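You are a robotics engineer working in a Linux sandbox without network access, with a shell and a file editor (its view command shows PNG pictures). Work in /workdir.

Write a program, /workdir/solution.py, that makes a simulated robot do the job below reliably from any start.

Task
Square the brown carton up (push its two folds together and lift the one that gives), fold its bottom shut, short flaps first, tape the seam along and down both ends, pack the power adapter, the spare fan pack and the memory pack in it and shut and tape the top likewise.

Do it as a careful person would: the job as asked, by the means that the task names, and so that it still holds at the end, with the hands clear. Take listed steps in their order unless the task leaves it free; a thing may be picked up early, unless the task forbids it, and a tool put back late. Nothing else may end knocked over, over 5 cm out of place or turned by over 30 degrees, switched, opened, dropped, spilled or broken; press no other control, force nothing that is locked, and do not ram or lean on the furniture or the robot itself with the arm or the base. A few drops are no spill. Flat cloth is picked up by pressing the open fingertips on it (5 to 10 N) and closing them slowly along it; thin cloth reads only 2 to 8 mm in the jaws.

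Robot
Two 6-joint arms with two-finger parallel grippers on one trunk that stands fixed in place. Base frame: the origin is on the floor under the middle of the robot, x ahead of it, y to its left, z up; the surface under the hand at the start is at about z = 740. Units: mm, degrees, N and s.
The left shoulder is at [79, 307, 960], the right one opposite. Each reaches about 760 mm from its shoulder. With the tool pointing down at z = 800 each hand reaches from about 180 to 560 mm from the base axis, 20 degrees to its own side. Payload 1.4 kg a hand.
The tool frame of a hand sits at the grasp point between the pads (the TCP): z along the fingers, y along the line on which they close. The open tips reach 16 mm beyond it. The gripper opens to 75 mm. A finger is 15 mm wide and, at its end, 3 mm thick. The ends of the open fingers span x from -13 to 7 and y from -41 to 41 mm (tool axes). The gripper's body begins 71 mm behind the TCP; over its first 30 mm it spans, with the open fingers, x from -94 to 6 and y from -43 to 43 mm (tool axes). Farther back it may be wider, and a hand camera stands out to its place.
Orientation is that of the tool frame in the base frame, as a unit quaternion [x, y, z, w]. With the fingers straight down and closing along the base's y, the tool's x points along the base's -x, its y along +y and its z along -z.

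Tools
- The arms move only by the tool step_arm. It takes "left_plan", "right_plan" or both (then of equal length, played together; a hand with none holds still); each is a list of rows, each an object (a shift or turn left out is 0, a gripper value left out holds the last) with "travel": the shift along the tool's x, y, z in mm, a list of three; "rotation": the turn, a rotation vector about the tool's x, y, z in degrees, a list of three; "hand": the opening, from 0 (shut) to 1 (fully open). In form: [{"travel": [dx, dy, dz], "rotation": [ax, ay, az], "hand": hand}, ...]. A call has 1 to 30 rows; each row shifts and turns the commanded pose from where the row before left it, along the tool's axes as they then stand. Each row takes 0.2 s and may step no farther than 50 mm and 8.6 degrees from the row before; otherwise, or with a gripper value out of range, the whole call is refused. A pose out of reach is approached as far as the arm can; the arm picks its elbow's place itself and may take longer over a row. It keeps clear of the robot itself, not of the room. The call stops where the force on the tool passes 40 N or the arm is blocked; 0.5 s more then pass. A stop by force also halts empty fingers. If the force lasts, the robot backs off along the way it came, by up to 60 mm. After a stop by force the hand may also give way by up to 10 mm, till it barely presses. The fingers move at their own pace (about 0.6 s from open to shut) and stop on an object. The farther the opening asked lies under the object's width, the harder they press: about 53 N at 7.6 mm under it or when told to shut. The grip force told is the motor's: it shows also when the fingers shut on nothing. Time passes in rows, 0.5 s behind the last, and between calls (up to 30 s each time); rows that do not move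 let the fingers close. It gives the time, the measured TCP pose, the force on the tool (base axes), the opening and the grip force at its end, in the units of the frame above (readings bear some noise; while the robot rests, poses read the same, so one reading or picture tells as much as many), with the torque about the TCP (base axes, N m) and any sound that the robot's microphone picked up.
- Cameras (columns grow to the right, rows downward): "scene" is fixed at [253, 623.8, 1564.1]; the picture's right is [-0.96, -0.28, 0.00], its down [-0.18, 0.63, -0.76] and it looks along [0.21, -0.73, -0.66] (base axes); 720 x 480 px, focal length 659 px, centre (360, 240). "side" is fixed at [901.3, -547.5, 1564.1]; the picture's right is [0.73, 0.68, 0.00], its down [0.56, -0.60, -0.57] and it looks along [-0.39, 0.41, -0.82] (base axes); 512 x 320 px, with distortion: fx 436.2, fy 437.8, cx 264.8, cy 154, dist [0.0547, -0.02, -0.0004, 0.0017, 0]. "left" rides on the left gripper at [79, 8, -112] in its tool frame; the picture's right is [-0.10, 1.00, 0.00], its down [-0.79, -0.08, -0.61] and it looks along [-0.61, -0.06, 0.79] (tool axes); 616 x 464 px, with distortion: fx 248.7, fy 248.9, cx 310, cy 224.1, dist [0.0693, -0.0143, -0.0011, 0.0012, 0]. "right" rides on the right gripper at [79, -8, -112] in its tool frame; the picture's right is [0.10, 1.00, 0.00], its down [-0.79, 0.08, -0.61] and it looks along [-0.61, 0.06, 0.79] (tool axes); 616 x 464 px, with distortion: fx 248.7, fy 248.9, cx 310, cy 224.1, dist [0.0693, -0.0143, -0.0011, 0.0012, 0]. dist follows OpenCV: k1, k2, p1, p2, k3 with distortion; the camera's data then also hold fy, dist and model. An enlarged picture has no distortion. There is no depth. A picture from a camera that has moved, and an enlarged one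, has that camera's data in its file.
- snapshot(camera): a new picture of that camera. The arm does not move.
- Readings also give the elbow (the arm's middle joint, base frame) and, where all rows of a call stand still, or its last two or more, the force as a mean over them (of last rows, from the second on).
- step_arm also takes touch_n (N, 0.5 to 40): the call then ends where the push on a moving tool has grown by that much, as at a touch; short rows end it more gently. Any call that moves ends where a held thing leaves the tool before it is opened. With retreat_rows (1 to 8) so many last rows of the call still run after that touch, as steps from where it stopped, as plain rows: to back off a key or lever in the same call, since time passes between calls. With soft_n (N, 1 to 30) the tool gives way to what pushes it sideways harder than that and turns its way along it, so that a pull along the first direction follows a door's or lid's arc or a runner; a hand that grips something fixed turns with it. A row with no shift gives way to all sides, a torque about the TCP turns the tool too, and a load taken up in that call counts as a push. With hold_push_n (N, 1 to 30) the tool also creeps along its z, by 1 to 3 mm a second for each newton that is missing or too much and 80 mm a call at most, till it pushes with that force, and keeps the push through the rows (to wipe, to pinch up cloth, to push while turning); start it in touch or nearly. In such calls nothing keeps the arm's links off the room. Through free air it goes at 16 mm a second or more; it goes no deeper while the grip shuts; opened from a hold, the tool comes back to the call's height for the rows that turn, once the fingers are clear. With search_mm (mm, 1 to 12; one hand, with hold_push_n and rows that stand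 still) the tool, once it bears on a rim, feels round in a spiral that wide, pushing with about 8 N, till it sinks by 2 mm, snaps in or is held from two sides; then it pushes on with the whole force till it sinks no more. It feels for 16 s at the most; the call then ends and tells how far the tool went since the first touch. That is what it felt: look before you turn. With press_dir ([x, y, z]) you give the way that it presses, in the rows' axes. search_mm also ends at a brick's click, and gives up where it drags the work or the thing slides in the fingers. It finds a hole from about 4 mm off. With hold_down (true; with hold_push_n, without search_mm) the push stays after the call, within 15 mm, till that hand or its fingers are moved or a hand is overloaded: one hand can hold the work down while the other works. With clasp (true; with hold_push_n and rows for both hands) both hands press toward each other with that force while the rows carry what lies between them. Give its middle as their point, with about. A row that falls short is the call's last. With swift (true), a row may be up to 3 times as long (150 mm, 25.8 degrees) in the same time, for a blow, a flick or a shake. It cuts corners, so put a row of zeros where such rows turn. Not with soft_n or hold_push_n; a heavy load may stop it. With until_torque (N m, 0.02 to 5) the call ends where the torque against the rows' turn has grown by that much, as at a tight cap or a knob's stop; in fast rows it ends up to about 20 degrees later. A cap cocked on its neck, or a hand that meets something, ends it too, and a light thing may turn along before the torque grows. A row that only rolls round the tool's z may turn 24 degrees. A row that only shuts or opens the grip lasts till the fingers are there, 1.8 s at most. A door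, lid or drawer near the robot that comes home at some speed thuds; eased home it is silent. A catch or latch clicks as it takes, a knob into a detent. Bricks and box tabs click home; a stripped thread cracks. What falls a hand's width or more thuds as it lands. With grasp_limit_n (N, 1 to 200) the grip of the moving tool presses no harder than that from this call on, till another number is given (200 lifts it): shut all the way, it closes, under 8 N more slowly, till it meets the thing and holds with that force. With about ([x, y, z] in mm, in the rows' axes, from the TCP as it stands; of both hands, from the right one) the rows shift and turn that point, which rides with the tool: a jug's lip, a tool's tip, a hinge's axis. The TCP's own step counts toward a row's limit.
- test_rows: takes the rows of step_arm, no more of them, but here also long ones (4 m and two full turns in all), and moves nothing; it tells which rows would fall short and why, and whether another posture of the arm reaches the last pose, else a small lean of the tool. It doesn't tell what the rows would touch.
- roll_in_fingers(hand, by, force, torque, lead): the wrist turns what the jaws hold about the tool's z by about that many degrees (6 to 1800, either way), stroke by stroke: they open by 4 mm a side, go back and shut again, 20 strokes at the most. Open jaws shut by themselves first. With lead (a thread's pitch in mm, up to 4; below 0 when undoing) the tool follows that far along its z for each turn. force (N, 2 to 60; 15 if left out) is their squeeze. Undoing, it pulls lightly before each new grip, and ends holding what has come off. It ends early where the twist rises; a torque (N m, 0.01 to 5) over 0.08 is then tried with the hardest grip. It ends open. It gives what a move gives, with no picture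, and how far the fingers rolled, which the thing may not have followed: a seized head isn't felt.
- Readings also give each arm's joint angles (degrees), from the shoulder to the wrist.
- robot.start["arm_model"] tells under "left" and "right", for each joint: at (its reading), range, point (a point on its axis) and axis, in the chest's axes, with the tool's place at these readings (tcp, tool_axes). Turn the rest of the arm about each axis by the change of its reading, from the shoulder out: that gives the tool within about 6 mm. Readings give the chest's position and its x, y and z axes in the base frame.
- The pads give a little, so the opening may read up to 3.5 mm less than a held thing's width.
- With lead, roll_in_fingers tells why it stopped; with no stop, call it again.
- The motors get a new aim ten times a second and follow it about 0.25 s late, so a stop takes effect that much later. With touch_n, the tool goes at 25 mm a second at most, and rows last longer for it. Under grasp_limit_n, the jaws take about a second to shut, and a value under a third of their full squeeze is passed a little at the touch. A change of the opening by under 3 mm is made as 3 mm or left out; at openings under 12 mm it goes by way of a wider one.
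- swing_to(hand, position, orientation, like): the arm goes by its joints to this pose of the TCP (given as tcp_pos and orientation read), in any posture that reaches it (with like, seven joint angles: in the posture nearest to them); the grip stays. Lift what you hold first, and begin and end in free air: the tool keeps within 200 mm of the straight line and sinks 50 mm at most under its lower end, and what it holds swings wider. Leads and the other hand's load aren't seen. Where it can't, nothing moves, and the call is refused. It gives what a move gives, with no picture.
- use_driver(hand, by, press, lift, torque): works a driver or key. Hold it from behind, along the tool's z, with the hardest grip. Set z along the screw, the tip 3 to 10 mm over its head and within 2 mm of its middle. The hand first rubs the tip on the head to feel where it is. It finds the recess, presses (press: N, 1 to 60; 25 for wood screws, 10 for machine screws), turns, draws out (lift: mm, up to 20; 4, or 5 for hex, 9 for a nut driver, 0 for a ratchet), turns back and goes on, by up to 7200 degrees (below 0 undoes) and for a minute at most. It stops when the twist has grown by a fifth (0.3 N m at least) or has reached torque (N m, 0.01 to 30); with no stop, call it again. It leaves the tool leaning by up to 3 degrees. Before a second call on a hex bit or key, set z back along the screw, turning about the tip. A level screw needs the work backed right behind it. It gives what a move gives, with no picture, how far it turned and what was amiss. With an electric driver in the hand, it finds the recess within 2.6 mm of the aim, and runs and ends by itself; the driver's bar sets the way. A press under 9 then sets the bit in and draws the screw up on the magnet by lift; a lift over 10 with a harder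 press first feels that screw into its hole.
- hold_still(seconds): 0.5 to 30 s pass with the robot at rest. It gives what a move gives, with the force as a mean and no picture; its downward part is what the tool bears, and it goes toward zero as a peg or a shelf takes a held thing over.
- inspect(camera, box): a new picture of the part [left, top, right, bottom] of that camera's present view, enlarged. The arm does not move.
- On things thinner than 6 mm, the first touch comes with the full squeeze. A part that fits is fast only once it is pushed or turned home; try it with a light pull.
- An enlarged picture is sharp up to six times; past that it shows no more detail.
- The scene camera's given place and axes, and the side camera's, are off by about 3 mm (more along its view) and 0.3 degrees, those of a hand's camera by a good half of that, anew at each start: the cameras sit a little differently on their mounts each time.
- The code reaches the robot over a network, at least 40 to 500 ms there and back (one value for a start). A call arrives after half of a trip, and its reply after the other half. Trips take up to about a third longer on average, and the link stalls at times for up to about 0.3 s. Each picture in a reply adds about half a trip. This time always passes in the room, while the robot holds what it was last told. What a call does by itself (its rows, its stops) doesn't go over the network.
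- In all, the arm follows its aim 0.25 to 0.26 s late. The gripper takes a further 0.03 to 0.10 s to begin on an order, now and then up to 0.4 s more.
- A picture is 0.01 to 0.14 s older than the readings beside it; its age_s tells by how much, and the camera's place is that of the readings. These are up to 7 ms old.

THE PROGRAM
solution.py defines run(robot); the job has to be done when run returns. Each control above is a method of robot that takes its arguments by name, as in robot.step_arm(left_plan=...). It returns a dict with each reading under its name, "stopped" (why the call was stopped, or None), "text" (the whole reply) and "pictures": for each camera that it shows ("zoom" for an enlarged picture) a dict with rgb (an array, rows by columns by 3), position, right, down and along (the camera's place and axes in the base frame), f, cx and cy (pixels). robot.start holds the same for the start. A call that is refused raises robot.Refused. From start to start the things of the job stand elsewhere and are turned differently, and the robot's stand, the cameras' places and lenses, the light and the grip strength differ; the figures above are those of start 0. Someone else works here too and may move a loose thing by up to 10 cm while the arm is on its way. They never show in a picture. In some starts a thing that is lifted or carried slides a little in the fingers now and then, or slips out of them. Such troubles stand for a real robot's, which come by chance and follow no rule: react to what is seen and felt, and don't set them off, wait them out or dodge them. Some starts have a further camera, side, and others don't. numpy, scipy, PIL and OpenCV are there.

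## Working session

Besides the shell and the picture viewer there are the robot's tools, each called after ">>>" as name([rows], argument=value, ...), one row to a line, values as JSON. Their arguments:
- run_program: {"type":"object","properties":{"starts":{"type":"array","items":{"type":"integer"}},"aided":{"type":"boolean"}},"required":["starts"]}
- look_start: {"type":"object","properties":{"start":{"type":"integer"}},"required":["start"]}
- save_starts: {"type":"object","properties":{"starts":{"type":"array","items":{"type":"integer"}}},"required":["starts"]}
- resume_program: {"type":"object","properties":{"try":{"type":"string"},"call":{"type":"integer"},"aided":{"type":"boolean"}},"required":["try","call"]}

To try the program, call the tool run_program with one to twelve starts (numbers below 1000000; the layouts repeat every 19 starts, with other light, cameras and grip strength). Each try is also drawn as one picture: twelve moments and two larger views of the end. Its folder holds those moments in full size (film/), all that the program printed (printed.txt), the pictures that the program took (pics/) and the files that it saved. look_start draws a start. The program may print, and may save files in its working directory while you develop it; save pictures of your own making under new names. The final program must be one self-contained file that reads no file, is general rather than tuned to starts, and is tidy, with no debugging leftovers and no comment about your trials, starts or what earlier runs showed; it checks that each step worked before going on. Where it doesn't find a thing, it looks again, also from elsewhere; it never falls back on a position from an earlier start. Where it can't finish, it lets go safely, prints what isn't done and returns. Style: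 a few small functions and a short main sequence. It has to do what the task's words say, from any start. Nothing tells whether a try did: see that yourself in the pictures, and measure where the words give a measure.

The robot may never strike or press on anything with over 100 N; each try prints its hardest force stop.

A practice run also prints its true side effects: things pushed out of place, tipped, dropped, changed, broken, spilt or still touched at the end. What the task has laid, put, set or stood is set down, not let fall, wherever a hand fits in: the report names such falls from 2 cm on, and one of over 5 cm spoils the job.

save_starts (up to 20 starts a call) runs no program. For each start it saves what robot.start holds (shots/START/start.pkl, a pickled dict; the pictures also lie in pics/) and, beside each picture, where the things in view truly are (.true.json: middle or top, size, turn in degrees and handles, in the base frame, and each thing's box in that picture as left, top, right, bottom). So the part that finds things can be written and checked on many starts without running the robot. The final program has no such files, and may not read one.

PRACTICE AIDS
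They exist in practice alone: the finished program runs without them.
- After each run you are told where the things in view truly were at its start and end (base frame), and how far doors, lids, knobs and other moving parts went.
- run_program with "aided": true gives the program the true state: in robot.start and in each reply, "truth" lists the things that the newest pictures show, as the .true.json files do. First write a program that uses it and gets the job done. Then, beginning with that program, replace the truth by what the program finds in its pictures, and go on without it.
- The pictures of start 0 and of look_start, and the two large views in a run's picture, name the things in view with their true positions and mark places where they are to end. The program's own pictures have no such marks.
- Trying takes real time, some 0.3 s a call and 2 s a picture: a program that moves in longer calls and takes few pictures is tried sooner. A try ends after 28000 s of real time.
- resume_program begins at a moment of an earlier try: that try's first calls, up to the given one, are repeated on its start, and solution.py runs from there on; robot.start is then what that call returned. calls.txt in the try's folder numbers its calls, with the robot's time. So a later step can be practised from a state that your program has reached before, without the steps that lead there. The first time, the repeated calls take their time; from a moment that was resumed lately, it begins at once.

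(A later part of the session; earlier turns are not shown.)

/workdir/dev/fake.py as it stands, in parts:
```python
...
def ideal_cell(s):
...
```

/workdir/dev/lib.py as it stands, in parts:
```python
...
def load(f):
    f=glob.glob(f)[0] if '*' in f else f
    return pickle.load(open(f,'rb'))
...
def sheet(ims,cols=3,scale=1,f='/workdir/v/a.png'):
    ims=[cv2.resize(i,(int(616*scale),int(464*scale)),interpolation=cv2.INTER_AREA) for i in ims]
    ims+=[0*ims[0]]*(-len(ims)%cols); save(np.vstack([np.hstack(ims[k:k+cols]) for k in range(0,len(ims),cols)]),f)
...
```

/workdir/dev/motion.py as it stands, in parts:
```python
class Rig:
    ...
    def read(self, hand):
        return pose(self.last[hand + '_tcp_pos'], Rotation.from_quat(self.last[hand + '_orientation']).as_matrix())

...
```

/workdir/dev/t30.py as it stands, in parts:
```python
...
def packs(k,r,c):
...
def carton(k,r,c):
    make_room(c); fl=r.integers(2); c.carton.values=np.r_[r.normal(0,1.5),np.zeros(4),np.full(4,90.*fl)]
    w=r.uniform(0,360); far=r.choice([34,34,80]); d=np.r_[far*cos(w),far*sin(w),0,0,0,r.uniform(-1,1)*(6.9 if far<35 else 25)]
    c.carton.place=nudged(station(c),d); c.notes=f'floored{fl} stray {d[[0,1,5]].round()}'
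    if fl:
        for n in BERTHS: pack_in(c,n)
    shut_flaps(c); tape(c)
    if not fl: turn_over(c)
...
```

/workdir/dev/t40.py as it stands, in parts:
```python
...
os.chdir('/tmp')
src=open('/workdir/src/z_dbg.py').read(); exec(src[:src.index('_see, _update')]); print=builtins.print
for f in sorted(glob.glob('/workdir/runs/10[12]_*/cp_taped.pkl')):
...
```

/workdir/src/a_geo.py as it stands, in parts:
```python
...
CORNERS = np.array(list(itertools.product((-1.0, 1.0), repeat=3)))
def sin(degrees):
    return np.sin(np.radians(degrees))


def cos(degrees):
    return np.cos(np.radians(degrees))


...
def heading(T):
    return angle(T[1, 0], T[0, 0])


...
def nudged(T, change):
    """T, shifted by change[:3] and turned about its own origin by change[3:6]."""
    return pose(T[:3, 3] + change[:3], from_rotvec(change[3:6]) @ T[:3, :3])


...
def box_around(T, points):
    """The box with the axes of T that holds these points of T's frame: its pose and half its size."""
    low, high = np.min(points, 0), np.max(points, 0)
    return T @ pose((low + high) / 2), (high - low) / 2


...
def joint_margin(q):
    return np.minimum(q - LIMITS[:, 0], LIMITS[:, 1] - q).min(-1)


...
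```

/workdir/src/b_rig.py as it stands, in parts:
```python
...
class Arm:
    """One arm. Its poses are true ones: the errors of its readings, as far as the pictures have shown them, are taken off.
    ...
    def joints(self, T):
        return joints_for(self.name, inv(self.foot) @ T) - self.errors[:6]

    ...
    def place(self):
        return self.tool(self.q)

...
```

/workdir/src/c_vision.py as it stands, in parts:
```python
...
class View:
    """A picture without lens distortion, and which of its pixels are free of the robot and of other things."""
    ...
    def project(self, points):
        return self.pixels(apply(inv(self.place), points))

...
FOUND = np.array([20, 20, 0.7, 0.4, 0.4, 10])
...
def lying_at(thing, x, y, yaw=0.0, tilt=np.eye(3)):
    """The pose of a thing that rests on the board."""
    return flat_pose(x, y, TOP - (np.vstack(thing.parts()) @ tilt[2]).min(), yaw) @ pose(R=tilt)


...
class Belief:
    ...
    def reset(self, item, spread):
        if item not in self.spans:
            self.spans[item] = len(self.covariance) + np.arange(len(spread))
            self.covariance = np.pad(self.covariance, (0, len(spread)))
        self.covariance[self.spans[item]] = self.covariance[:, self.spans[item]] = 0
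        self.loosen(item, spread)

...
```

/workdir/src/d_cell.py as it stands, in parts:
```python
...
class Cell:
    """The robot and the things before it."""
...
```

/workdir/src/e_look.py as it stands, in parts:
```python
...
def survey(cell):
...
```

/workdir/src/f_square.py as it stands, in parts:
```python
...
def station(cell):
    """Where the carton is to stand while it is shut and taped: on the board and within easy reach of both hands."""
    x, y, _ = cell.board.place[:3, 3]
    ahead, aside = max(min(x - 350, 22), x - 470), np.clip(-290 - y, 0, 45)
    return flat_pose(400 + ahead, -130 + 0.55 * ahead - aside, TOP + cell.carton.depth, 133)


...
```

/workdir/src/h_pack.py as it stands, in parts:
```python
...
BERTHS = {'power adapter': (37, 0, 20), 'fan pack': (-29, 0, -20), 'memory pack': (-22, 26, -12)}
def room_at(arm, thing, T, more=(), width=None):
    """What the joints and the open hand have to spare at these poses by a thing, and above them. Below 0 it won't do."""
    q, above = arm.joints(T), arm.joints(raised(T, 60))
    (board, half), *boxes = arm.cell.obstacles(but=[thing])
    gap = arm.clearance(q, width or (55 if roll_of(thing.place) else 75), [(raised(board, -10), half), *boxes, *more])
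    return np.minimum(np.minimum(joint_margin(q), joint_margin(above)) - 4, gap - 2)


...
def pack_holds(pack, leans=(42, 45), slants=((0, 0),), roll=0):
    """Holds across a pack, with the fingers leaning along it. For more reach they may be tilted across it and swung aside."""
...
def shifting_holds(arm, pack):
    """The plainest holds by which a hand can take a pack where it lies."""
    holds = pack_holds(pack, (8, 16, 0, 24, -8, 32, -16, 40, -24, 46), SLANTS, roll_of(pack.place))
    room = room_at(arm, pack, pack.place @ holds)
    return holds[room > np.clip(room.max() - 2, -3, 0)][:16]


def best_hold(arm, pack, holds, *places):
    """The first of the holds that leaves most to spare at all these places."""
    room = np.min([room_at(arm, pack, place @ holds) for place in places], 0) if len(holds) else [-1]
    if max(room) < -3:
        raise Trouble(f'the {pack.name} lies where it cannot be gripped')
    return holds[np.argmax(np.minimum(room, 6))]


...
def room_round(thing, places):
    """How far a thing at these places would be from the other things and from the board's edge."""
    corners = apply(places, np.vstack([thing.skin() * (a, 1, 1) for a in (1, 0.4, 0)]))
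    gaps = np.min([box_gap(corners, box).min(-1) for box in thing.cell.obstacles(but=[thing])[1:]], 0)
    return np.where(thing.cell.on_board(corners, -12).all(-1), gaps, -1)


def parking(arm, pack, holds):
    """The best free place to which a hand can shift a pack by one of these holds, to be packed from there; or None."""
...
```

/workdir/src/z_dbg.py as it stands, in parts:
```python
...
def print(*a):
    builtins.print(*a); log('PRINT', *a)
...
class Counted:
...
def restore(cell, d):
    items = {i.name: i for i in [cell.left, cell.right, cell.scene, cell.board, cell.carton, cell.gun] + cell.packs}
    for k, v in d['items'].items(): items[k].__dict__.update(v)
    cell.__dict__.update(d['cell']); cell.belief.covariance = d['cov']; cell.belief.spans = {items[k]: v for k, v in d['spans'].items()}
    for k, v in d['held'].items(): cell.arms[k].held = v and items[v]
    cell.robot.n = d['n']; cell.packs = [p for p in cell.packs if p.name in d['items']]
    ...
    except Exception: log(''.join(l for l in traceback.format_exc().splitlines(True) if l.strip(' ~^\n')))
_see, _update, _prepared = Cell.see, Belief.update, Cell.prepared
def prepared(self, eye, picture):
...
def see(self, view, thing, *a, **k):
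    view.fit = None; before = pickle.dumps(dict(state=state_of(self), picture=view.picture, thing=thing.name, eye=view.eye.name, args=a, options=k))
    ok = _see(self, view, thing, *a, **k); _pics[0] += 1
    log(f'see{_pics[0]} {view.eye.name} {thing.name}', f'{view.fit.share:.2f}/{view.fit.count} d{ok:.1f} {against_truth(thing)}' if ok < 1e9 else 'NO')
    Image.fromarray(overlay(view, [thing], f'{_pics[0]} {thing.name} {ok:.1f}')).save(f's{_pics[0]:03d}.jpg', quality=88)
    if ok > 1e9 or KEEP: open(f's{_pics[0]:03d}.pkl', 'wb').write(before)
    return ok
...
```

View /workdir/v/a.png

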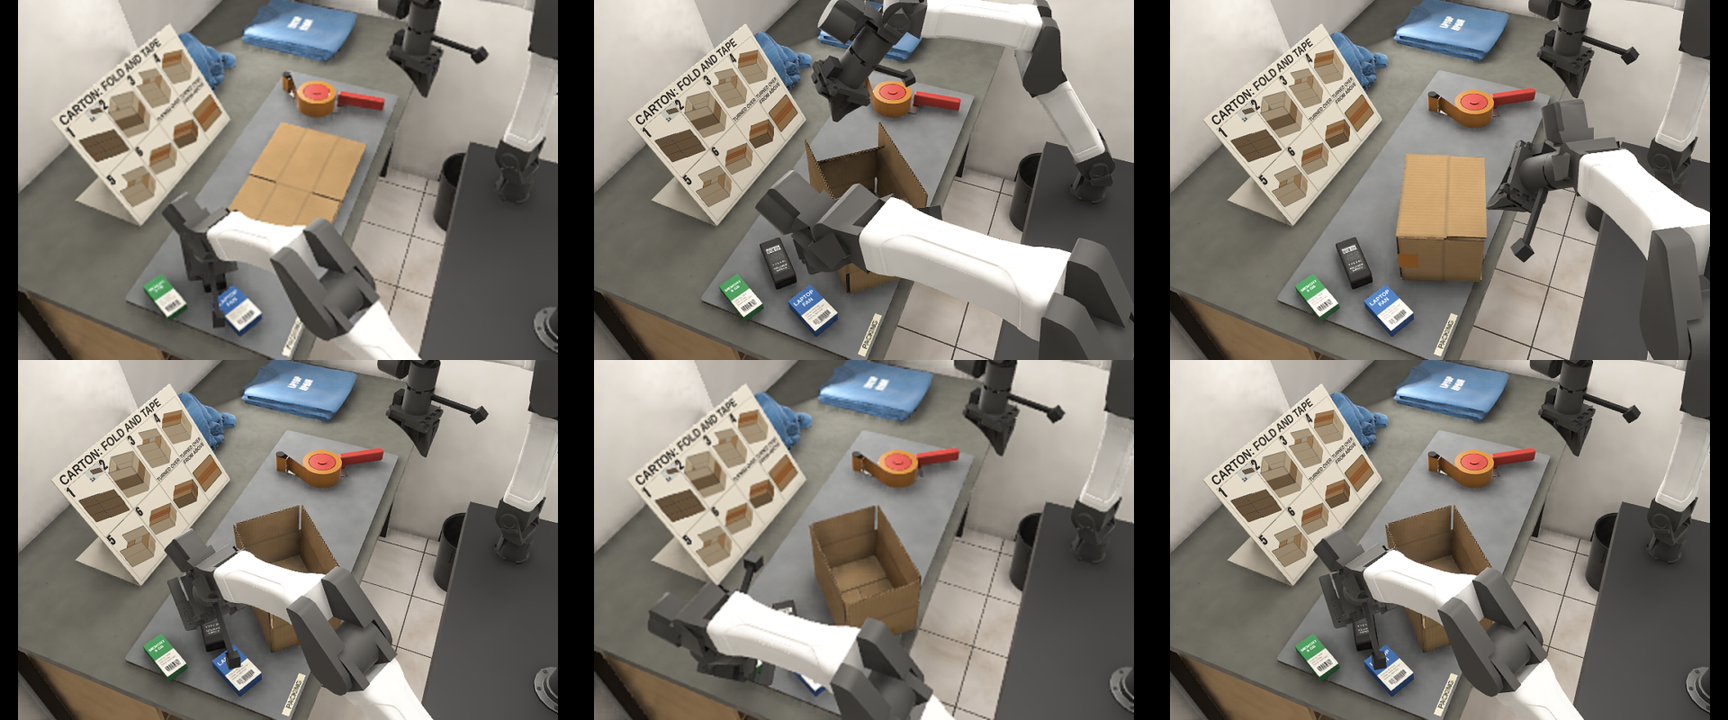

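```bash
cd /workdir && cat dev/fake.py dev/lib.py; ls dev/*.py | tr '\n' ' '; grep -l "make_room" dev/t*.py
```

```text
"""Ideal robot and ideal looks for reach and clearance checks."""
exec(open('/workdir/dev/lib.py').read())
class Ideal:
    Refused=RuntimeError
    def __init__(s,start):
        s.start=start; s.T={h:pose(start[h+'_tcp_pos'],Rotation.from_quat(start[h+'_orientation']).as_matrix()) for h in SIDE}; s.w={h:75 for h in SIDE}; s.rows=s.calls=s.pics=0; s.cell=None
    def reply(s):
        r=dict(stopped=None,text='heard: rip, rip, rip, snap',pictures=s.start['pictures'],time=0)
        for h in SIDE:
            T=s.T[h]
            if s.cell and s.cell.arms[h].held is not None:
                a=s.cell.arms[h]; q=joints_for(h,T); T=link_frames(h,q+a.sag(q))[-1]
            r.update({h+'_tcp_pos':T[:3,3].tolist(),h+'_orientation':Rotation.from_matrix(T[:3,:3]).as_quat(),h+'_gripper_width':s.w[h],h+'_wrist_force':[0,0,0],h+'_torque':[0,0,0],h+'_joint angles':[0]*7})
        return r
    def step_arm(s,left_plan=None,right_plan=None,**k):
        s.calls+=1; s.rows+=len(left_plan or right_plan)
        for h,p in (('left',left_plan),('right',right_plan)):
            for r in p or []:
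                assert np.linalg.norm(r['travel'])<=50 and np.linalg.norm(r['rotation'])<=8.6,r
                s.T[h]=s.T[h]@pose(r['travel'],from_rotvec(r['rotation']))
                if 'hand' in r: s.w[h]=r['hand']*75
        return s.reply()
    def snapshot(s,camera): s.pics+=1; return s.reply()
    def swing_to(s,**k): return s.reply()
    def hold_still(s,seconds): return s.reply()
def ideal_cell(s):
    st=load(f'/workdir/shots/{s}/start.pkl'); r=Ideal(st); c=Cell(r); r.cell=c; T=things(s)
    b=np.array(T['grey work board']['centre'],float); t=T.get('brown carton',{'centre':b+(-30,75,0),'yaw':-90})
    true={c.board:flat_pose(b[0],b[1],TOP,0),c.gun:flat_pose(b[0]-4,b[1]-308,777,6),
          c.carton:flat_pose(*t['centre'][:2],TOP,t['yaw']+90)@pose((0,0,3.5),LYING)@pose((-75,-2.6,0))}
    for p in c.packs:
        t=T[{'fan pack':'spare fan pack'}.get(p.name,p.name)]; true[p]=lying_at(p,*t['centre'][:2],t['yaw']+90)
    def see(view,thing,near=None,reach=0):
        thing.guesses=[]
        if thing in true: thing.place=true.pop(thing)
        c.belief.reset(thing,np.full(6+len(thing.values),0.5)); return 1.0
    c.see=see; c.prepared=lambda e,p:None
    return c
import glob
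for _f in sorted(glob.glob('/workdir/src/[a-x]_*.py')): exec(compile(open(_f).read(),_f,'exec'))
import pickle,json,time
from PIL import Image
np.set_printoptions(precision=1, suppress=True, linewidth=220)
def load(f):
    f=glob.glob(f)[0] if '*' in f else f
    return pickle.load(open(f,'rb'))
def save(im,f='/workdir/v/a.png'): Image.fromarray(np.asarray(im).astype(np.uint8)).save(f)
def sheet(ims,cols=3,scale=1,f='/workdir/v/a.png'):
    ims=[cv2.resize(i,(int(616*scale),int(464*scale)),interpolation=cv2.INTER_AREA) for i in ims]
    ims+=[0*ims[0]]*(-len(ims)%cols); save(np.vstack([np.hstack(ims[k:k+cols]) for k in range(0,len(ims),cols)]),f)
def things(s):
    d={}
    for k in (s%19,s%19+19):
        for f in glob.glob(f'/workdir/shots/{k}/pics/*.true.json'):
            for t in json.load(open(f))['things']: d.setdefault(t['name'],t)
    return d
class Fake:
    def __init__(s,start): s.start=start
def overlay(v,things,text=''):
    im=(v.rgb*(0.55+0.45*v.inside[...,None])).astype(np.uint8).copy()
    for t in things:
        if t.place is None: continue
        parts=[apply(inv(v.place)@t.place,p) for p in t.parts()]
        e,s,n=outline(v,parts,3)
        for p in outline_pixels(v,parts,e,s): im[int(round(p[1])),int(round(p[0]))]=(255,0,255)
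    cv2.putText(im,text,(5,im.shape[0]-8),0,0.7,(255,255,0),2)
    return im
FLAT_R=np.array([[0,0,-1.],[1,0,0],[0,-1,0]])
dev/an.py dev/body.py dev/cam.py dev/cart.py dev/core.py dev/crop.py dev/dbg.py dev/dry.py dev/e1.py dev/e10.py dev/e11.py dev/e12.py dev/e13.py dev/e14.py dev/e15.py dev/e16.py dev/e17.py dev/e18.py dev/e19.py dev/e2.py dev/e20.py dev/e21.py dev/e22.py dev/e23.py dev/e24.py dev/e25.py dev/e26.py dev/e27.py dev/e28.py dev/e29.py dev/e3.py dev/e30.py dev/e31.py dev/e32.py dev/e33.py dev/e34.py dev/e35.py dev/e4.py dev/e5.py dev/e6.py dev/e7.py dev/e8.py dev/e9.py dev/ends.py dev/fake.py dev/fitgun.py dev/geom.py dev/gunx.py dev/layouts.py dev/lib.py dev/motion.py dev/plan.py dev/replay.py dev/t.py dev/t10.py dev/t11.py dev/t12.py dev/t13.py dev/t14.py dev/t15.py dev/t16.py dev/t17.py dev/t18.py dev/t19.py dev/t2.py dev/t20.py dev/t21.py dev/t22.py dev/t23.py dev/t24.py dev/t25.py dev/t26.py dev/t27.py dev/t28.py dev/t29.py dev/t3.py dev/t30.py dev/t31.py dev/t32.py dev/t33.py dev/t34.py dev/t35.py dev/t36.py dev/t37.py dev/t38.py dev/t39.py dev/t4.py dev/t40.py dev/t41.py dev/t42.py dev/t5.py dev/t6.py dev/t7.py dev/t8.py dev/t9.py dev/t_ik.py dev/vis.py dev/x1.py dev/x2.py dev/x3.py dev/x3a.py dev/x4.py dev/x5.py dev/x6.py dev/x7.py dev/t10.py
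dev/t30.py
dev/t9.py
```

```bash
cd /workdir && cat src/b_rig.py; sed -n 130,216p src/a_geo.py
```

```text
# ---------------------------------------------------------------- moving

class Arm:
    """One arm. Its poses are true ones: the errors of its readings, as far as the pictures have shown them, are taken off.

    The errors are the offsets of its joints (6), the lean (2) and shift (3) of its foot, and the seat of its camera (6)."""

    SPREAD = (0.6, 0.7, 0.6, 2.5, 1.2, 2.5, 0.4, 0.5, 3, 3, 3, 1.5, 1.5, 1.5, 0.2, 0.2, 0.2)
    PLAY = np.r_[0.15, 0.15, 0.15, 0.3, 0.3, 0.6, np.zeros(11)]

    def __init__(self, cell, name):
        self.cell, self.name = cell, name
        self.errors = np.r_[0, 1.0, 0.4, 0, 0, 0, 0, -1.1, np.zeros(9)]
        self.foot = self.foot_for(self.errors)
        self.held, self.hold, self.source, self.pressing = None, None, None, False
        self.was_told(self.reading)

    def foot_for(self, errors):
        home, lean = pose((340, 280 * SIDE[self.name], 960), DOWN), pose(R=from_rotvec((errors[6], errors[7], 0)))
        bent = lean @ link_frames(self.name, joints_for(self.name, home) + errors[:6])[-1]
        return pose(errors[8:11] + home[:3, 3] - bent[:3, 3]) @ lean

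    def correct(self, change):
        self.errors = self.errors + change
        self.foot = self.foot_for(self.errors)

    def camera(self, given, errors):
        """True pose of the hand's camera, from the one given with its picture."""
        tool = self.foot_for(errors) @ link_frames(self.name, self.q + errors[:6])[-1]
        return tool @ nudged(inv(self.reading) @ given, errors[11:])

    def joints(self, T):
        return joints_for(self.name, inv(self.foot) @ T) - self.errors[:6]

    def tool(self, q):
        return self.foot @ link_frames(self.name, q + self.errors[:6])[-1]

    @property
    def reading(self):
        last = self.cell.last
        return pose(last[self.name + '_tcp_pos'], Rotation.from_quat(last[self.name + '_orientation']).as_matrix())

    @property
    def q(self):
        return joints_for(self.name, self.reading)

    @property
    def place(self):
        return self.tool(self.q)

    @property
    def aim(self):
        return self.tool(self.order)

    @property
    def tip(self):
        return apply(self.place, (0, 0, 16))

    @property
    def width(self):
        return self.cell.last[self.name + '_gripper_width']

    @property
    def force(self):
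        return np.array(self.cell.last[self.name + '_wrist_force'])

    @property
    def other(self):
        return self.cell.arms[OTHER[self.name]]

    def give(self, q, force, point):
        """How far the soft joints give way to a force at a point of the tool."""
        at = apply(link_frames(self.name, q)[-1], point)
        return np.degrees(joint_torques(self.name, q, at, np.asarray(force, float)) / STIFFNESS)

    def sag(self, q):
        if self.held is None:
            return np.zeros(6)
        return self.give(q, -self.held.weight * Z, apply(inv(self.hold), self.held.middle))

    def pushing(self, T, force, point=(0, 0, 0)):
        """The aim with which the tool, held up at T, pushes with this force."""
        q = self.joints(T)
        return self.tool(q + self.give(q, force, point))

    def was_told(self, T):
        """Note the aim that the robot has for this arm, in terms of its readings."""
        q = joints_for(self.name, T)
        self.sent, self.order = T, q + self.sag(q)

    def aims(self, path):
        """The poses to tell the robot for a path of joint angles, beginning with the one that it has."""
        return np.array([self.sent] + [link_frames(self.name, q - self.sag(q))[-1] for q in path])

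    def move(self, *poses, width=None, **options):
        self.cell.move({self: poses}, widths={self: width}, **options)

    def stay(self, rows=3, width=None, **options):
        self.cell.play({self: np.tile(self.order, (rows, 1))}, {self: width}, **options)

    def go(self, T, width=None):
        """Go to T by a free way."""
        self.cell.play({self: paced(self, route(self, self.joints(T)))}, {self: width})

    def anchor(self):
        """Tell the robot the noted aim outright. As rows only tell steps, an error in that aim would last and grow with the way."""
        robot = self.cell.robot
        with contextlib.suppress(robot.Refused):
            self.cell.last = robot.swing_to(hand=self.name, position=self.sent[:3, 3].tolist(), like=self.cell.last[self.name + '_joint angles'],
                                            orientation=Rotation.from_matrix(self.sent[:3, :3]).as_quat().tolist())

    def hold_down(self, force):
        self.pressing = True
        self.stay(15, hold_push_n=force, press_dir=(self.reading[:3, :3].T @ -Z).tolist(), hold_down=True)

    def lift_off(self, *poses):
        """Leave a hold_down. The robot has shifted the aim by itself; the force tells by how much."""
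        wrench = np.r_[self.force, 1000 * np.array(self.cell.last[self.name + '_torque'])]
        bend = np.degrees(joint_torques(self.name, self.q, self.reading[:3, 3], wrench[:3], wrench[3:]) / STIFFNESS)
        self.was_told(link_frames(self.name, self.q - bend)[-1])
        self.pressing = False
        self.move(*poses)
        self.was_told(self.reading)

    def carry(self, thing, hold=None):
        """Take up a load, or none. What the robot was told stays as it is, so that the next move eases the weight on or off."""
        self.held, self.hold = thing, hold
        self.was_told(self.sent)

    def lose_hold(self):
        """What the hand held has slipped out. It is believed to lie below, till it is looked for."""
        thing = self.held
        thing.fall(self.place @ inv(self.hold))
        thing.fallen = True
        self.carry(None)
        raise Trouble(f'the {thing.name} slipped out of the {self.name} hand')

    def balls(self, q, width=None):
        load = np.zeros((0, 3)) if self.held is None else apply(inv(self.hold), self.held.skin())
        middles, radii = arm_balls(self.name, q + self.errors[:6], self.width if width is None else width, load)
        return apply(self.foot, middles), radii

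    def clearance(self, q, width=None, boxes=None):
        """Least distance from things, from the other arm and from its own upper arm, at these joint angles."""
        middles, radii = self.balls(q, width)
        others, their_radii = self.other.balls(self.other.q)
        gaps = [box_gap(middles, box) for box in (self.cell.obstacles() if boxes is None else boxes)]
        gaps.append((cdist(middles.reshape(-1, 3), others) - their_radii - 15).min(1).reshape(middles.shape[:-1]))
        for name, angles, top, radius in ((self.name, q, 150, 52), (self.other.name, self.other.q, 250, 72)):
            upper = apply(link_frames(name, angles)[0], [(0, 0, z) for z in range(-50, top + 1, 50)])
            gaps.append(np.linalg.norm(middles[..., None, :] - upper[..., None, :, :], axis=-1).min(-1) - radius)
        return (np.min(gaps, 0) - radii).min(-1)

    def eased(self, T, point=(0, 0, 16), margin=12.0):
        """T, turned about a point of the tool as little as the reach asks."""
        if joint_margin(self.joints(T)) >= margin:
            return T
        choices = pose(apply(T, point), from_rotvec(NUDGES) @ T[:3, :3]) @ pose(-np.asarray(point, float))
        return choices[np.argmin(np.linalg.norm(NUDGES, axis=1) + 10 * np.maximum(margin - joint_margin(self.joints(choices)), 0))]


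def route(arm, goal):
    """Corners of a way through the joint angles that keeps clear of things; an A* search that tests its edges late."""
    ends = np.array([arm.order, goal])
    lifted = [backed(raised(T, up), back) for T in arm.tool(ends) for up, back in ((60, 0), (130, 0), (0, 70), (70, 70))]
    dice = arm.cell.dice
    spots = ends[0] + dice.random((500, 1)) * (goal - ends[0]) + dice.normal(size=(500, 6)) * (20, 25, 30, 30, 25, 30)
    spots = np.vstack([arm.joints(np.array(lifted)), spots])
    spots = spots[joint_margin(spots) > 3]
    boxes = arm.cell.obstacles()
    spots = np.vstack([ends, spots[arm.clearance(spots, boxes=boxes) > 30][:70]])
    length, end_gaps = cdist(spots * LEVERS, spots * LEVERS), arm.clearance(ends, boxes=boxes)

    def lack(a, b):
        q = np.linspace(spots[a], spots[b], int(length[a, b] / 15) + 2)
        needed = np.minimum(28, (end_gaps - 2 + 0.15 * cdist(q * LEVERS, ends * LEVERS)).min(1))
        return np.maximum(needed - arm.clearance(q, boxes=boxes), 0).max()

    queue, done = [(0.0, 0.0, (0,), True)], set()
    while True:
        _, cost, way, tested = heapq.heappop(queue)
        if way[-1] in done:
            continue
        if not tested:
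            cost += 40 * lack(*way[-2:])
            heapq.heappush(queue, (cost + length[way[-1], 1], cost, way, True))
        elif way[-1] != 1:
            done.add(way[-1])
            for k, leg in enumerate(length[way[-1]] + 20):
                heapq.heappush(queue, (cost + leg + length[k, 1], cost + leg, way + (k,), False))
        elif max(map(lack, way, way[1:])) > 20:
            raise Trouble(f'the {arm.name} hand has no free way')
        else:
            return spots[list(way)]


def paced(arm, corners):
    """Joint angles, row by row, along a way, with a short halt at each corner."""
    path = []
    for a, b in zip(corners, corners[1:]):
        share = np.linspace(0, 1, 40)
        T = arm.tool(a + share[:, None] * (b - a))
        rows = np.r_[0, np.cumsum(rows_between(T[:-1], T[1:], *((32, 7) if arm.held is None else (20, 4.5))))]
        path += [a + s * (b - a) for s in np.interp(np.linspace(0, rows[-1], int(rows[-1]) + 2)[1:], rows, share)] + [b]


def rows_between(A, B, step, turn):
    gap = inv(A) @ B
    return np.maximum(np.linalg.norm(gap[..., :3, 3], axis=-1) / step, np.linalg.norm(rotvec(gap[..., :3, :3]), axis=-1) / turn)


def plan_for(aims, width):
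    rows = [{'travel': step[:3, 3].tolist(), 'rotation': rotvec(step[:3, :3]).tolist()} for step in inv(aims[:-1]) @ aims[1:]]
    if width is not None:
        rows[0]['hand'] = float(np.clip(width / 75, 0, 1))
    return rows


def box_around(T, points):
    """The box with the axes of T that holds these points of T's frame: its pose and half its size."""
    low, high = np.min(points, 0), np.max(points, 0)
    return T @ pose((low + high) / 2), (high - low) / 2


def box_gap(points, box):
    """Distance of points from a box, below zero inside it."""
    d = np.abs(apply(inv(box[0]), points)) - box[1]
    return np.linalg.norm(np.maximum(d, 0), axis=-1) + np.minimum(d.max(-1), 0)


# ---------------------------------------------------------------- the arms

SIDE = {'left': 1.0, 'right': -1.0}
OTHER = {'left': 'right', 'right': 'left'}
LIMITS = np.array([[-148, 173], [-88, 118], [24, 175], [-88, 88], [2, 178], [-118, 118]], float)
STIFFNESS = np.array([80e3, 80e3, 80e3, 10e3, 10e3, 10e3])
LEVERS = np.array([7, 7, 6, 4, 3, 2])
NUDGES = np.array(list(itertools.product(range(-60, 61, 5), range(-60, 61, 5), range(-60, 61, 10))))
DOWN = aim(-Z, -X)
BEAM = block((-130, -480, 780), (160, 480, 850))
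POLE = block((-110, -45, 780), (-15, 45, 1700))


def mount(hand):
    return np.array([60, 300 * SIDE[hand], 960])


def link_frames(hand, q):
    """Frames of the arm's links, from the shoulder to the tool, at joint angles q."""
    s, q = -SIDE[hand], np.moveaxis(q, -1, 0)
    T, frames = pose(mount(hand), rot(Z, s * q[0])), []
    for shift, axis, turn in (((20, 0, 0), Y, q[1]), ((0, 0, 264), Y, q[2]), ((-60, 0, 245), Y, q[3]),
                              ((0, 0, 74), X, s * (q[4] - 90)), ((0, 0, 35.3), Z, s * q[5]), ((44, 0, 131), Z, 0)):
        T = T @ pose(shift, rot(axis, turn))
        frames.append(T)
    return frames


def joints_for(hand, T):
    """Elbow-up joint angles for tool poses. Beyond the arm's length the elbow's angle falls below its limit."""
    s = -SIDE[hand]
    w = np.moveaxis(apply(T, (-44, 0, -166.3)) - mount(hand), -1, 0)
    yaw = angle(w[1], w[0])
    R = rot(Z, -yaw) @ T[..., :3, :3]
    swing = -np.degrees(np.arcsin(np.clip(R[..., 1, 2], -1, 1)))
    pitch = (angle(R[..., 0, 2], R[..., 2, 2]) + 45) % 360 - 45
    r, z = np.hypot(w[0], w[1]) - 20 - 74 * sin(pitch), w[2] - 74 * cos(pitch)
    upper, fore = 264.0, math.hypot(60, 245)
    reach = (r * r + z * z - upper ** 2 - fore ** 2) / (2 * upper * fore)
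    bend = np.degrees(np.arccos(np.clip(reach, -1, 1))) - 100 * np.maximum(reach - 1, 0)
    shoulder = angle(r, z) - angle(fore * sin(bend), upper + fore * cos(bend))
    elbow = bend + angle(60, 245)
    return np.stack([s * yaw, shoulder, elbow, pitch - shoulder - elbow, s * swing + 90, s * angle(R[..., 1, 0], R[..., 1, 1])], -1)


def joint_margin(q):
    return np.minimum(q - LIMITS[:, 0], LIMITS[:, 1] - q).min(-1)


def joint_torques(hand, q, point, force, torque=0.0):
    """Torques (N mm) at the joints from a force at a point of the tool."""
    s, f = -SIDE[hand], link_frames(hand, q)
    axes = [s * Z, f[0][:3, 1], f[1][:3, 1], f[2][:3, 1], s * f[3][:3, 0], s * f[4][:3, 2]]
    origins = [mount(hand)] + [T[:3, 3] for T in f[:5]]
    return np.array([a @ (np.cross(point - o, force) + torque) for a, o in zip(axes, origins)])


def hand_parts(hand, width):
    """Corners of the convex parts of a hand in its tool frame: the fingers, the body and the camera."""
    w = width / 2
    finger = np.array([(-4, w, 16), (4, w, 16), (-4, w + 3, 16), (4, w + 3, 16), (-16, w, -5), (-16, w + 6, -5), (6, w + 8, -5),
                       (-45, w + 8, -30), (6, w + 15, -30), (-84, w, -64), (-84, w + 12, -64), (6, w, -64), (6, w + 26, -62)])
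    camera = np.array([79, 8 * SIDE[hand], -112]) + 17 * CORNERS
    return [finger, finger * (1, -1, 1), block((-94, -48, -101), (6, 48, -66)), camera]


def arm_balls(hand, q, width, load=np.zeros((0, 3))):
    """Middles and radii of balls that cover the arm from the elbow on, with what the hand holds."""
    f = link_frames(hand, q)
    skin = np.vstack(hand_parts(hand, width) + [load, [(-44, y, z) for y in (-48, 48) for z in (-66, -101)], [(-94, 0, -85), (35, 0, -120)]])
    groups = ((f[5], skin, 0), (f[5], [(-44, 0, -125), (-44, 0, -165)], 38), (f[2], [(0, 0, 74), (0, 0, 37), (0, 0, 0)], 48),
              (f[1], [(-60, 0, z) for z in range(0, 220, 50)], 42))
    return np.concatenate([apply(T, p) for T, p, _ in groups], -2), np.concatenate([[r] * len(p) for _, p, r in groups])
```

```bash
cd /workdir && cat dev/t30.py; echo ------; cat dev/t42.py | head -30
```

```text
"""t30.py mode n0 n1: random dry runs. mode p: fallen packs; c: strayed carton"""
import sys; args=sys.argv[1:]; sys.argv=['x']
exec(open('/workdir/dev/t9.py').read().split('_parking=parking')[0])
tape_shows=lambda a:True; check_hold=lambda a:True
Arm.lift_off=lambda s,*p:(setattr(s,'pressing',False),s.move(*p))
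_put=put
def put(arm,place,width,away=raised):
    if arm.held is not arm.cell.gun: arm.cell.notes+=f' [{arm.name[0]} {place[0,3]:.0f},{place[1,3]:.0f} r{angle(place[2,1],place[2,2]):.0f}]'
    _put(arm,place,width,away)
def packs(k,r,c):
    make_room(c); c.carton.values=np.r_[0,np.zeros(4),np.full(4,90.)]; c.carton.place=nudged(station(c),np.r_[r.normal(0,8,2),0,0,0,r.normal(0,2)]); c.notes=''
    name=list(BERTHS)[r.integers(3)]; p,=[p for p in c.packs if p.name==name]; c.packs=[q for q in c.packs if list(BERTHS).index(q.name)>=list(BERTHS).index(name)]
    while True:
        t=r.uniform(0,0.6); xy=(1-t)*p.place[:2,3]+t*c.carton.place[:2,3]+r.normal(0,30,2)
        P=lying_at(p,*xy,heading(p.place)+r.normal(0,40),p.RESTS[int(r.random()<0.4)])
        if min(box_gap(apply(P,np.vstack([p.skin(),p.skin()*(0,1,1)])),b).min() for b in c.obstacles(but=[p])[1:])>1: break
    p.place=P; p.fallen=True; loc=apply(inv(c.carton.place),P[:3,3])
    c.notes=f'{name[:3]} {P[0,3]:.0f},{P[1,3]:.0f} y{heading(P):.0f} r{roll_of(P)} in carton {loc[0]:.0f},{loc[1]:.0f} gap {room_round(p,P[None])[0]:.0f}'
    lies=[False]; global lies_inside; lies_inside=lambda p:box_gap(p.place[:3,3],c.carton.box())<-10
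    pack_in(c,name)
def carton(k,r,c):
    make_room(c); fl=r.integers(2); c.carton.values=np.r_[r.normal(0,1.5),np.zeros(4),np.full(4,90.*fl)]
    w=r.uniform(0,360); far=r.choice([34,34,80]); d=np.r_[far*cos(w),far*sin(w),0,0,0,r.uniform(-1,1)*(6.9 if far<35 else 25)]
    c.carton.place=nudged(station(c),d); c.notes=f'floored{fl} stray {d[[0,1,5]].round()}'
    if fl:
        for n in BERTHS: pack_in(c,n)
    shut_flaps(c); tape(c)
    if not fl: turn_over(c)
def one(k):
    r=np.random.default_rng(k); s=k%19; c=ideal_cell(s); c.notes=''; t0=time.time(); survey(c)
    try: {'p':packs,'c':carton}[args[0]](k,r,c); e='OK'
    except Trouble as x: e=f'{x} {[f.name for f in traceback.extract_tb(x.__traceback__)[2:7]]}'
    return f'{k} L{s} {c.notes} {e} {time.time()-t0:.0f}s'
if __name__=='__main__':
    import multiprocessing as mp
    with mp.Pool(2) as p:
        for r in p.imap(one,range(int(args[1]),int(args[2])) if args[1]!='=' else list(map(int,args[2:]))): print(r,flush=True)
------
"""variants of the black colours on saved views"""
import sys; args=sys.argv[1:]; sys.argv=['x']
exec(open('/workdir/dev/replay.py').read().split("if __name__")[0])
def mk(f):
    def col(view):
        d=-view.tint().max(0); return f(d).astype(np.float32), ramp(d,0.15,1.0)
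    return col
V={'old':mk(lambda d:ramp(d,.15,1)),'2x':mk(lambda d:2*ramp(d,.15,1.85)),'1.5':mk(lambda d:1.5*ramp(d,.15,1.4)),'2x0':mk(lambda d:2*ramp(d,0,1.7)),'3x':mk(lambda d:3*ramp(d,0,2.1))}
R={k:[] for k in V}
for run in args:
  for dname in sorted(glob.glob(f'/workdir/runs/{run}*')):
    for n,eye in re.findall(r'see(\d+) (\w+) power adapter',open(dname+'/log.txt').read()):
        f=f'{dname}/s{int(n):03d}.pkl'
        if not os.path.exists(f): continue
        for k,col in V.items():
            PACKS=tuple((a,col if a=='power adapter' else b,c) for a,b,c in PACKS)
            fits=[]; U=Belief.update
            def upd(self,view,thing,fit): fits.append(fit); U(self,view,thing,fit)
            Belief.update=upd
            c,v,t,r=replay(f,False); Belief.update=U
            T=truth(c).get('power adapter')
            R[k].append((eye=='scene',r<1e9,fits[0].share if fits else np.nan,np.linalg.norm(t.place[:2,3]-T['centre'][:2]) if T and r<1e9 else np.nan))
pickle.dump(R,open(f'/tmp/t42_{args[0]}.pkl','wb'))
```

```bash
cd /workdir && cat > dev/t43.py <<'EOF'
"""t43.py n0 n1 | = k...: random pack places; only the planning of make_room and pack_in"""
import sys,os; args=sys.argv[1:]; sys.argv=['x']
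exec(open('/workdir/dev/t9.py').read().split('_parking=parking')[0])
exec(os.environ.get('VAR',''))
def setup(s):
    c=ideal_cell(s); survey(c); return c
_find,_rest=find,rest
def take(arm,thing,ch,*a):
    ch(); h=ch(); arm.source=thing.place; arm.held,arm.hold=thing,h
def put(arm,place,*a):
    t=arm.held; r=t.cell.r; arm.held=None
    t.place=lying_at(t,*(place[:2,3]+r.normal(0,2.5,2)),heading(place)+r.normal(0,1.5)); t.cell.notes+=f' {arm.name[0]}{t.name[0]}{place[0,3]:.0f},{place[1,3]:.0f}'; t.cell.n+=1
    if t.cell.n==t.cell.slip_at: jolt(t,90)
def jolt(p,far):
    c=p.cell; r=c.r
    for _ in range(200):
        w=r.uniform(0,360); P=lying_at(p,*(p.place[:2,3]+r.uniform(0.3,1)*far*np.r_[cos(w),sin(w)]),heading(p.place)+r.normal(0,30))
        if room_round(p,P[None])[0]>5: p.place=P; c.notes+=f' !{p.name[0]}{P[0,3]:.0f},{P[1,3]:.0f}'; return
def stow(c,p):
    best_hold(c.left,p,pack_holds(p),p.place); p.place=c.carton.place; c.notes+=' IN'
def tries(c,f,*a):
    for k in range(7):
        try: f(c,*a); return
        except Trouble as e: err=e; c.notes+=' T'; c.left.held=c.right.held=None
    raise err
def one(k):
    global find,rest
    r=np.random.default_rng(k); s=k%19; find,rest=_find,_rest; g=Arm.go,Arm.move; c=setup(s); t0=time.time()
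    find=rest=Arm.go=Arm.move=lambda *a,**k:None
    c.r,c.notes,c.n,c.slip_at=r,'',0,r.integers(0,4)
    if c.slip_at==0 or r.random()<0.3: jolt(c.packs[r.integers(3)],100)
    try:
        tries(c,make_room); c.notes+=' |'
        c.carton.values=np.r_[0,np.zeros(4),np.full(4,90.)]; c.carton.place=nudged(station(c),np.r_[r.normal(0,6,2),0,0,0,r.normal(0,1.5)])
        for n in BERTHS: tries(c,pack_in,n)
        e='OK'
    except Trouble as x: e=f'FAIL {x}'
    Arm.go,Arm.move=g
    return f'{k} L{s} n{c.n} {e} {time.time()-t0:.0f}s {c.notes[:170]}'
if __name__=='__main__':
    import multiprocessing as mp
    with mp.Pool(2) as p:
        for r in p.imap(one,range(int(args[0]),int(args[1])) if args[0]!='=' else list(map(int,args[1:]))): print(r,flush=True)
EOF
export OMP_NUM_THREADS=1; time timeout 560 python3 dev/t43.py 0 190 > /tmp/t43a.txt 2>&1; wc -l /tmp/t43a.txt; grep -E "FAIL| T|n[6-9] |n[0-9][0-9] |Error" /tmp/t43a.txt
```

```text
190 /tmp/t43a.txt
9 L9 n7 OK 8s  !m610,74 lf431,127 !f484,137 rp481,2 lm606,102 lp406,127 lp556,52 lm631,127 | lp606,27 IN IN IN
44 L6 n6 OK 9s  !f339,-0 lf335,30 lp535,-20 !p538,-66 lm485,80 lp535,-20 lp535,-20 | lp535,5 IN IN IN
95 L0 n6 OK 8s  lf379,105 !f399,54 lp579,5 lm529,130 lf379,105 lp579,30 lm529,130 | IN IN IN
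104 L9 n7 OK 8s  lf506,127 rp606,52 !p558,-5 lm656,152 lp631,52 lm656,152 lp656,52 | lp631,2 IN IN IN
158 L6 n7 OK 8s  lf335,30 !f380,23 lp535,-20 lm485,80 lf335,30 lp560,-20 lp560,-20 | lp560,-20 IN IN IN
160 L8 n6 OK 7s  !p465,-50 lf485,80 lp260,-20 lm360,55 lf485,80 lf510,80 | IN lf485,55 IN IN
180 L9 n3 FAIL the power adapter lies where it cannot be gripped 9s  !p719,44 lf506,127 lm656,152 lm631,152 | T T T T T T T
real	8m33.752s
user	16m39.467s
sys	0m0.922s
```

```bash
cd /workdir && cat > dev/t44.py <<'EOF'
import sys; sys.argv=['x']
exec(open('/workdir/dev/t9.py').read().split('_parking=parking')[0])
d='/workdir/runs/103_start142/pics/'
def pic(n):
    j=json.load(open(d+n+'.json')); j['rgb']=np.array(Image.open(d+n+'.png').convert('RGB')); return j
print(pic('409_scene').keys())
c=ideal_cell(9); survey(c); ims=[]
for n in ('047_scene','073_scene','100_scene','105_scene','124_scene','148_scene','170_scene','192_scene','252_scene','409_scene','433_scene','801_scene'):
    v=View(c.scene,pic(n)); im=v.rgb.astype(np.uint8).copy()
    for x in range(400,751,50):
        for y in range(-100,201,50):
            u=v.project(np.array([x,y,770.])); cv2.circle(im,(int(u[0]),int(u[1])),1 if (x,y)!=(600,0) else 3,(255,0,0),-1)
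    u=v.project(np.array([570,30,770.])).astype(int); im=im[max(u[1]-110,0):u[1]+110,max(u[0]-146,0):u[0]+146].copy(); cv2.putText(im,n,(3,15),0,0.5,(255,255,0)); ims.append(im)
sheet(ims,4,0.7)
EOF
python3 dev/t44.py
```

```text
dict_keys(['position', 'right', 'down', 'along', 'f', 'cx', 'cy', 'age_s', 'rgb'])
```

View /workdir/v/a.png

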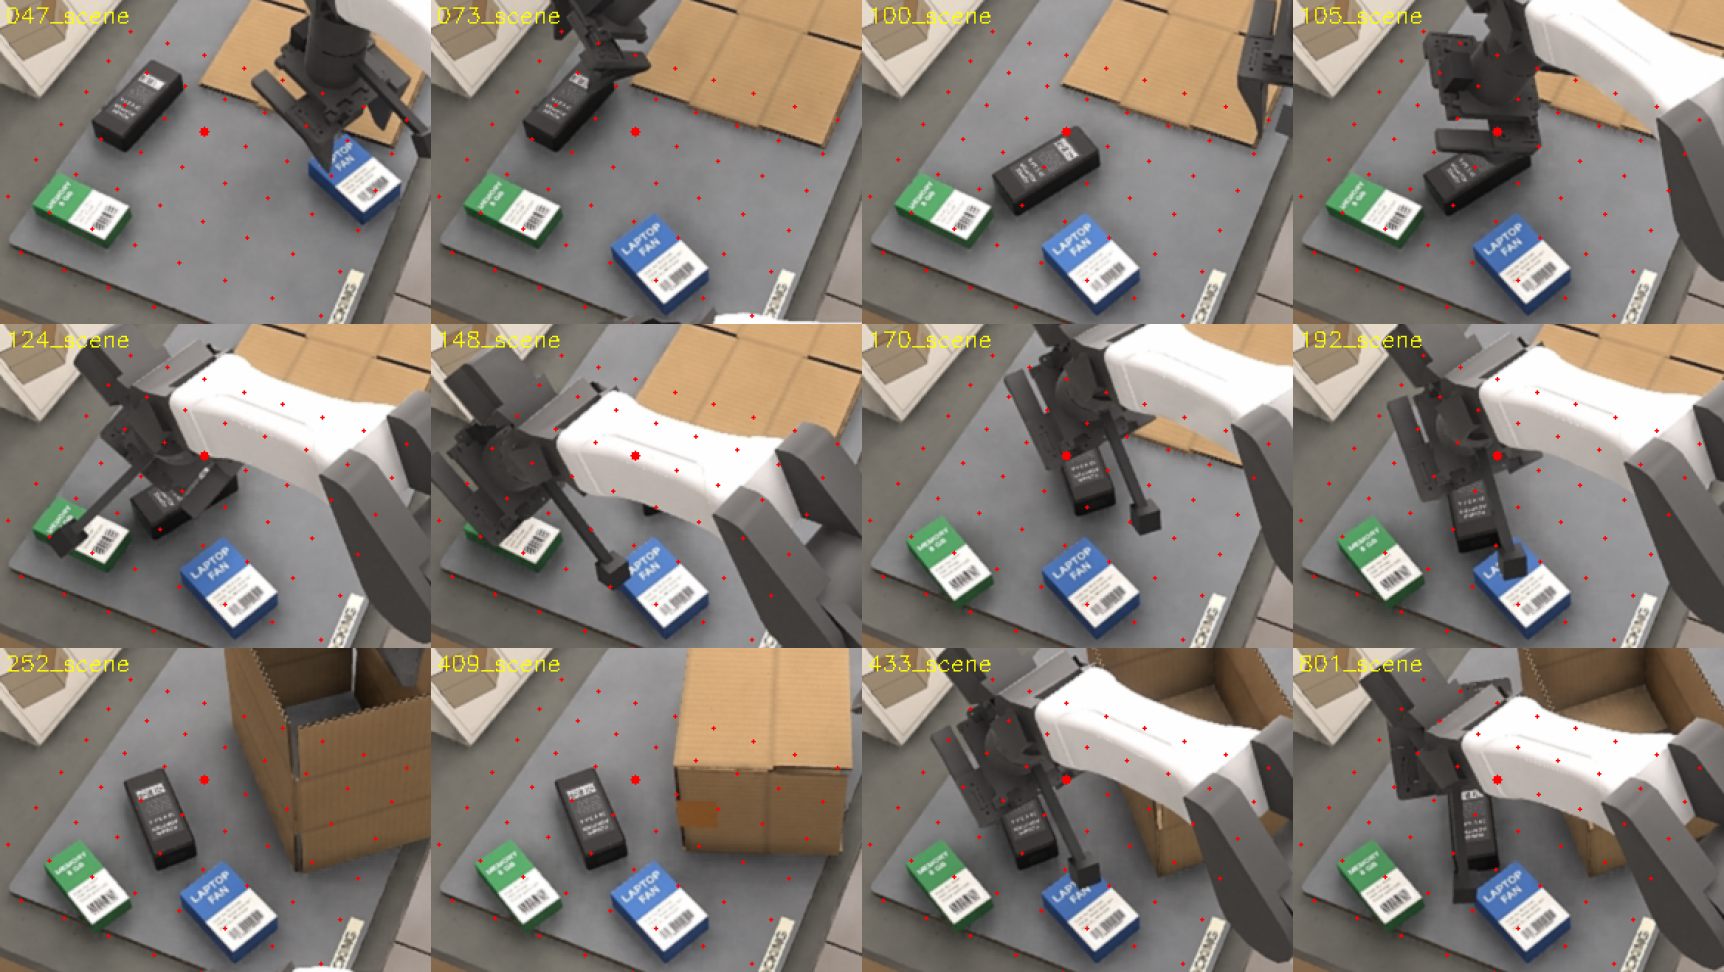

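```bash
cd /workdir && cat > dev/t44.py <<'EOF'
import sys,os
exec(open('/workdir/dev/lib.py').read())
os.chdir('/tmp')
src=open('/workdir/src/z_dbg.py').read(); exec(src[:src.index('_see, _update')]); print=builtins.print
st=load('/workdir/runs/101_start123/cp_turned.pkl'); c=Cell(Counted(type('R',(),dict(start=st['cell']['last'],Refused=None)))); restore(c,st)
print(c.left.errors, c.carton.place[:3,3], station(c)[:3,3])
fan,ad,mem=c.packs
d='/workdir/runs/103_start142/pics/'
j=json.load(open(d+'409_scene.json')); j['rgb']=np.array(Image.open(d+'409_scene.png').convert('RGB'))
c.scene.errors*=0; c.belief.reset(c.scene,c.scene.SPREAD); v=View(c.scene,j); v.inside=v.free
for p,xy in zip(c.packs,((506,127),(620,30),(640,135))):
    p.place=None
for p,xy in zip(c.packs,((506,127),(620,30),(640,135))):
    c.belief.reset(p,FOUND); print(p.name,c.see(v,p,lying_at(p,*xy),100),p.place[:3,3],heading(p.place))
box=box_around(station(c), CORNERS * (120, 90, 121))
def room(p,P): return room_at(c.left,p,P@pack_holds(p),[box])
print('here',room(ad,ad.place), joint_margin(c.left.joints(ad.place@pack_holds(ad))))
def table():
  for y in np.arange(60,411,25)[::-1]+c.board.place[1,3]:
    o=f'{y:5.0f}'
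    for x in np.arange(-150,151,25)+c.board.place[0,3]:
        Ps=lying_at(ad,x,y,np.arange(0,180,15)); ok=room_round(ad,Ps)>15
        r=[(room(ad,P).max(),heading(P)) for P in Ps[ok]]
        o+='       .' if not r else '%4.0f/%3.0f'%max(r)
    print(o)
table()
P=parking(c.left,ad,shifting_holds(c.left,ad)); print(P[:3,3],heading(P),room(ad,P))
for p in (fan,mem):
    keep=p.place; p.place=None; print('without',p.name,room(ad,ad.place)); p.place=keep
EOF
OMP_NUM_THREADS=1 python3 dev/t44.py
```

```text
[-0.   1.2 -0.4  0.4  0.6  3.5 -0.  -0.7 -2.4 -1.5  0.3  1.2  1.8 -1.   0.1 -0.  -0.1] [485.3 -78.  796.1] [488.1 -81.5 795. ]
fan pack 3.1817536495360916 [509.6 127.1 761. ] 153.96238730959598
power adapter 3.952323517476569 [626.2  56.1 763. ] 136.9378017459673
memory pack 3.4310744141541942 [657.  153.8 758. ] 153.6853230430184
here [  -4.7 -229.7  -12.3 -302.6] [  25.8 -186.4   32.7 -286.8]
  150       .       .       .       .       .       .       .       .       .       .       .       .       .
  125   7/ 75       .       .       .       .       .       .       .       .       .       .       .       .
  100   7/ 75       .       .       .       .       .       .       .       .       .       .       .       .
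   75       .       .       .       .       .       .       . -59/ 45       .   9/135  -5/150 -25/  0       .
   50       .       .       .       .       .       .       . -41/ 15   5/120   2/120   1/150 -34/  0       .
   25       .       .       .       .       .       .       .  -5/120  -5/120   3/165 -17/150 -43/  0-127/ 90
    0       .       .       .       .       .       .       . -31/135  -5/120  -2/150 -25/150 -49/135-132/ 90
  -25       .       .       .       .       .       .       .       . -30/135 -18/150 -34/150 -57/135-139/ 90
  -50       .       .       .       .       .       .       .       .       . -34/135 -44/150 -66/135-146/ 90
  -75       .       .       .       .       .       .       .       .       .       . -57/135 -76/135-154/ 90
 -100       .       .       .       .       .       .       .       .       .       .-118/ 90 -87/135-164/ 90
 -125       .       .       .       .       .       .       .       .       .       .-162/ 75-108/120-174/ 90
 -150       .       .       .       .       .       .       .       .       .-191/ 45-140/ 90-112/135-185/ 90
 -175       .       .       .       .       .       .       .       .-194/ 45-171/ 30-107/135-126/135-203/ 90
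 -200 -37/105 -34/135       .       .       .       .       .-247/ 45-176/ 30-103/135-121/135-140/135-238/ 90
[633.1  75.4 763. ] 136.93607755411605 [   4.7 -192.2    4.7 -298. ]
without fan pack [  10.3 -229.7   10.1 -302.6]
without memory pack [  -4.7 -229.7  -12.3 -302.6]
```

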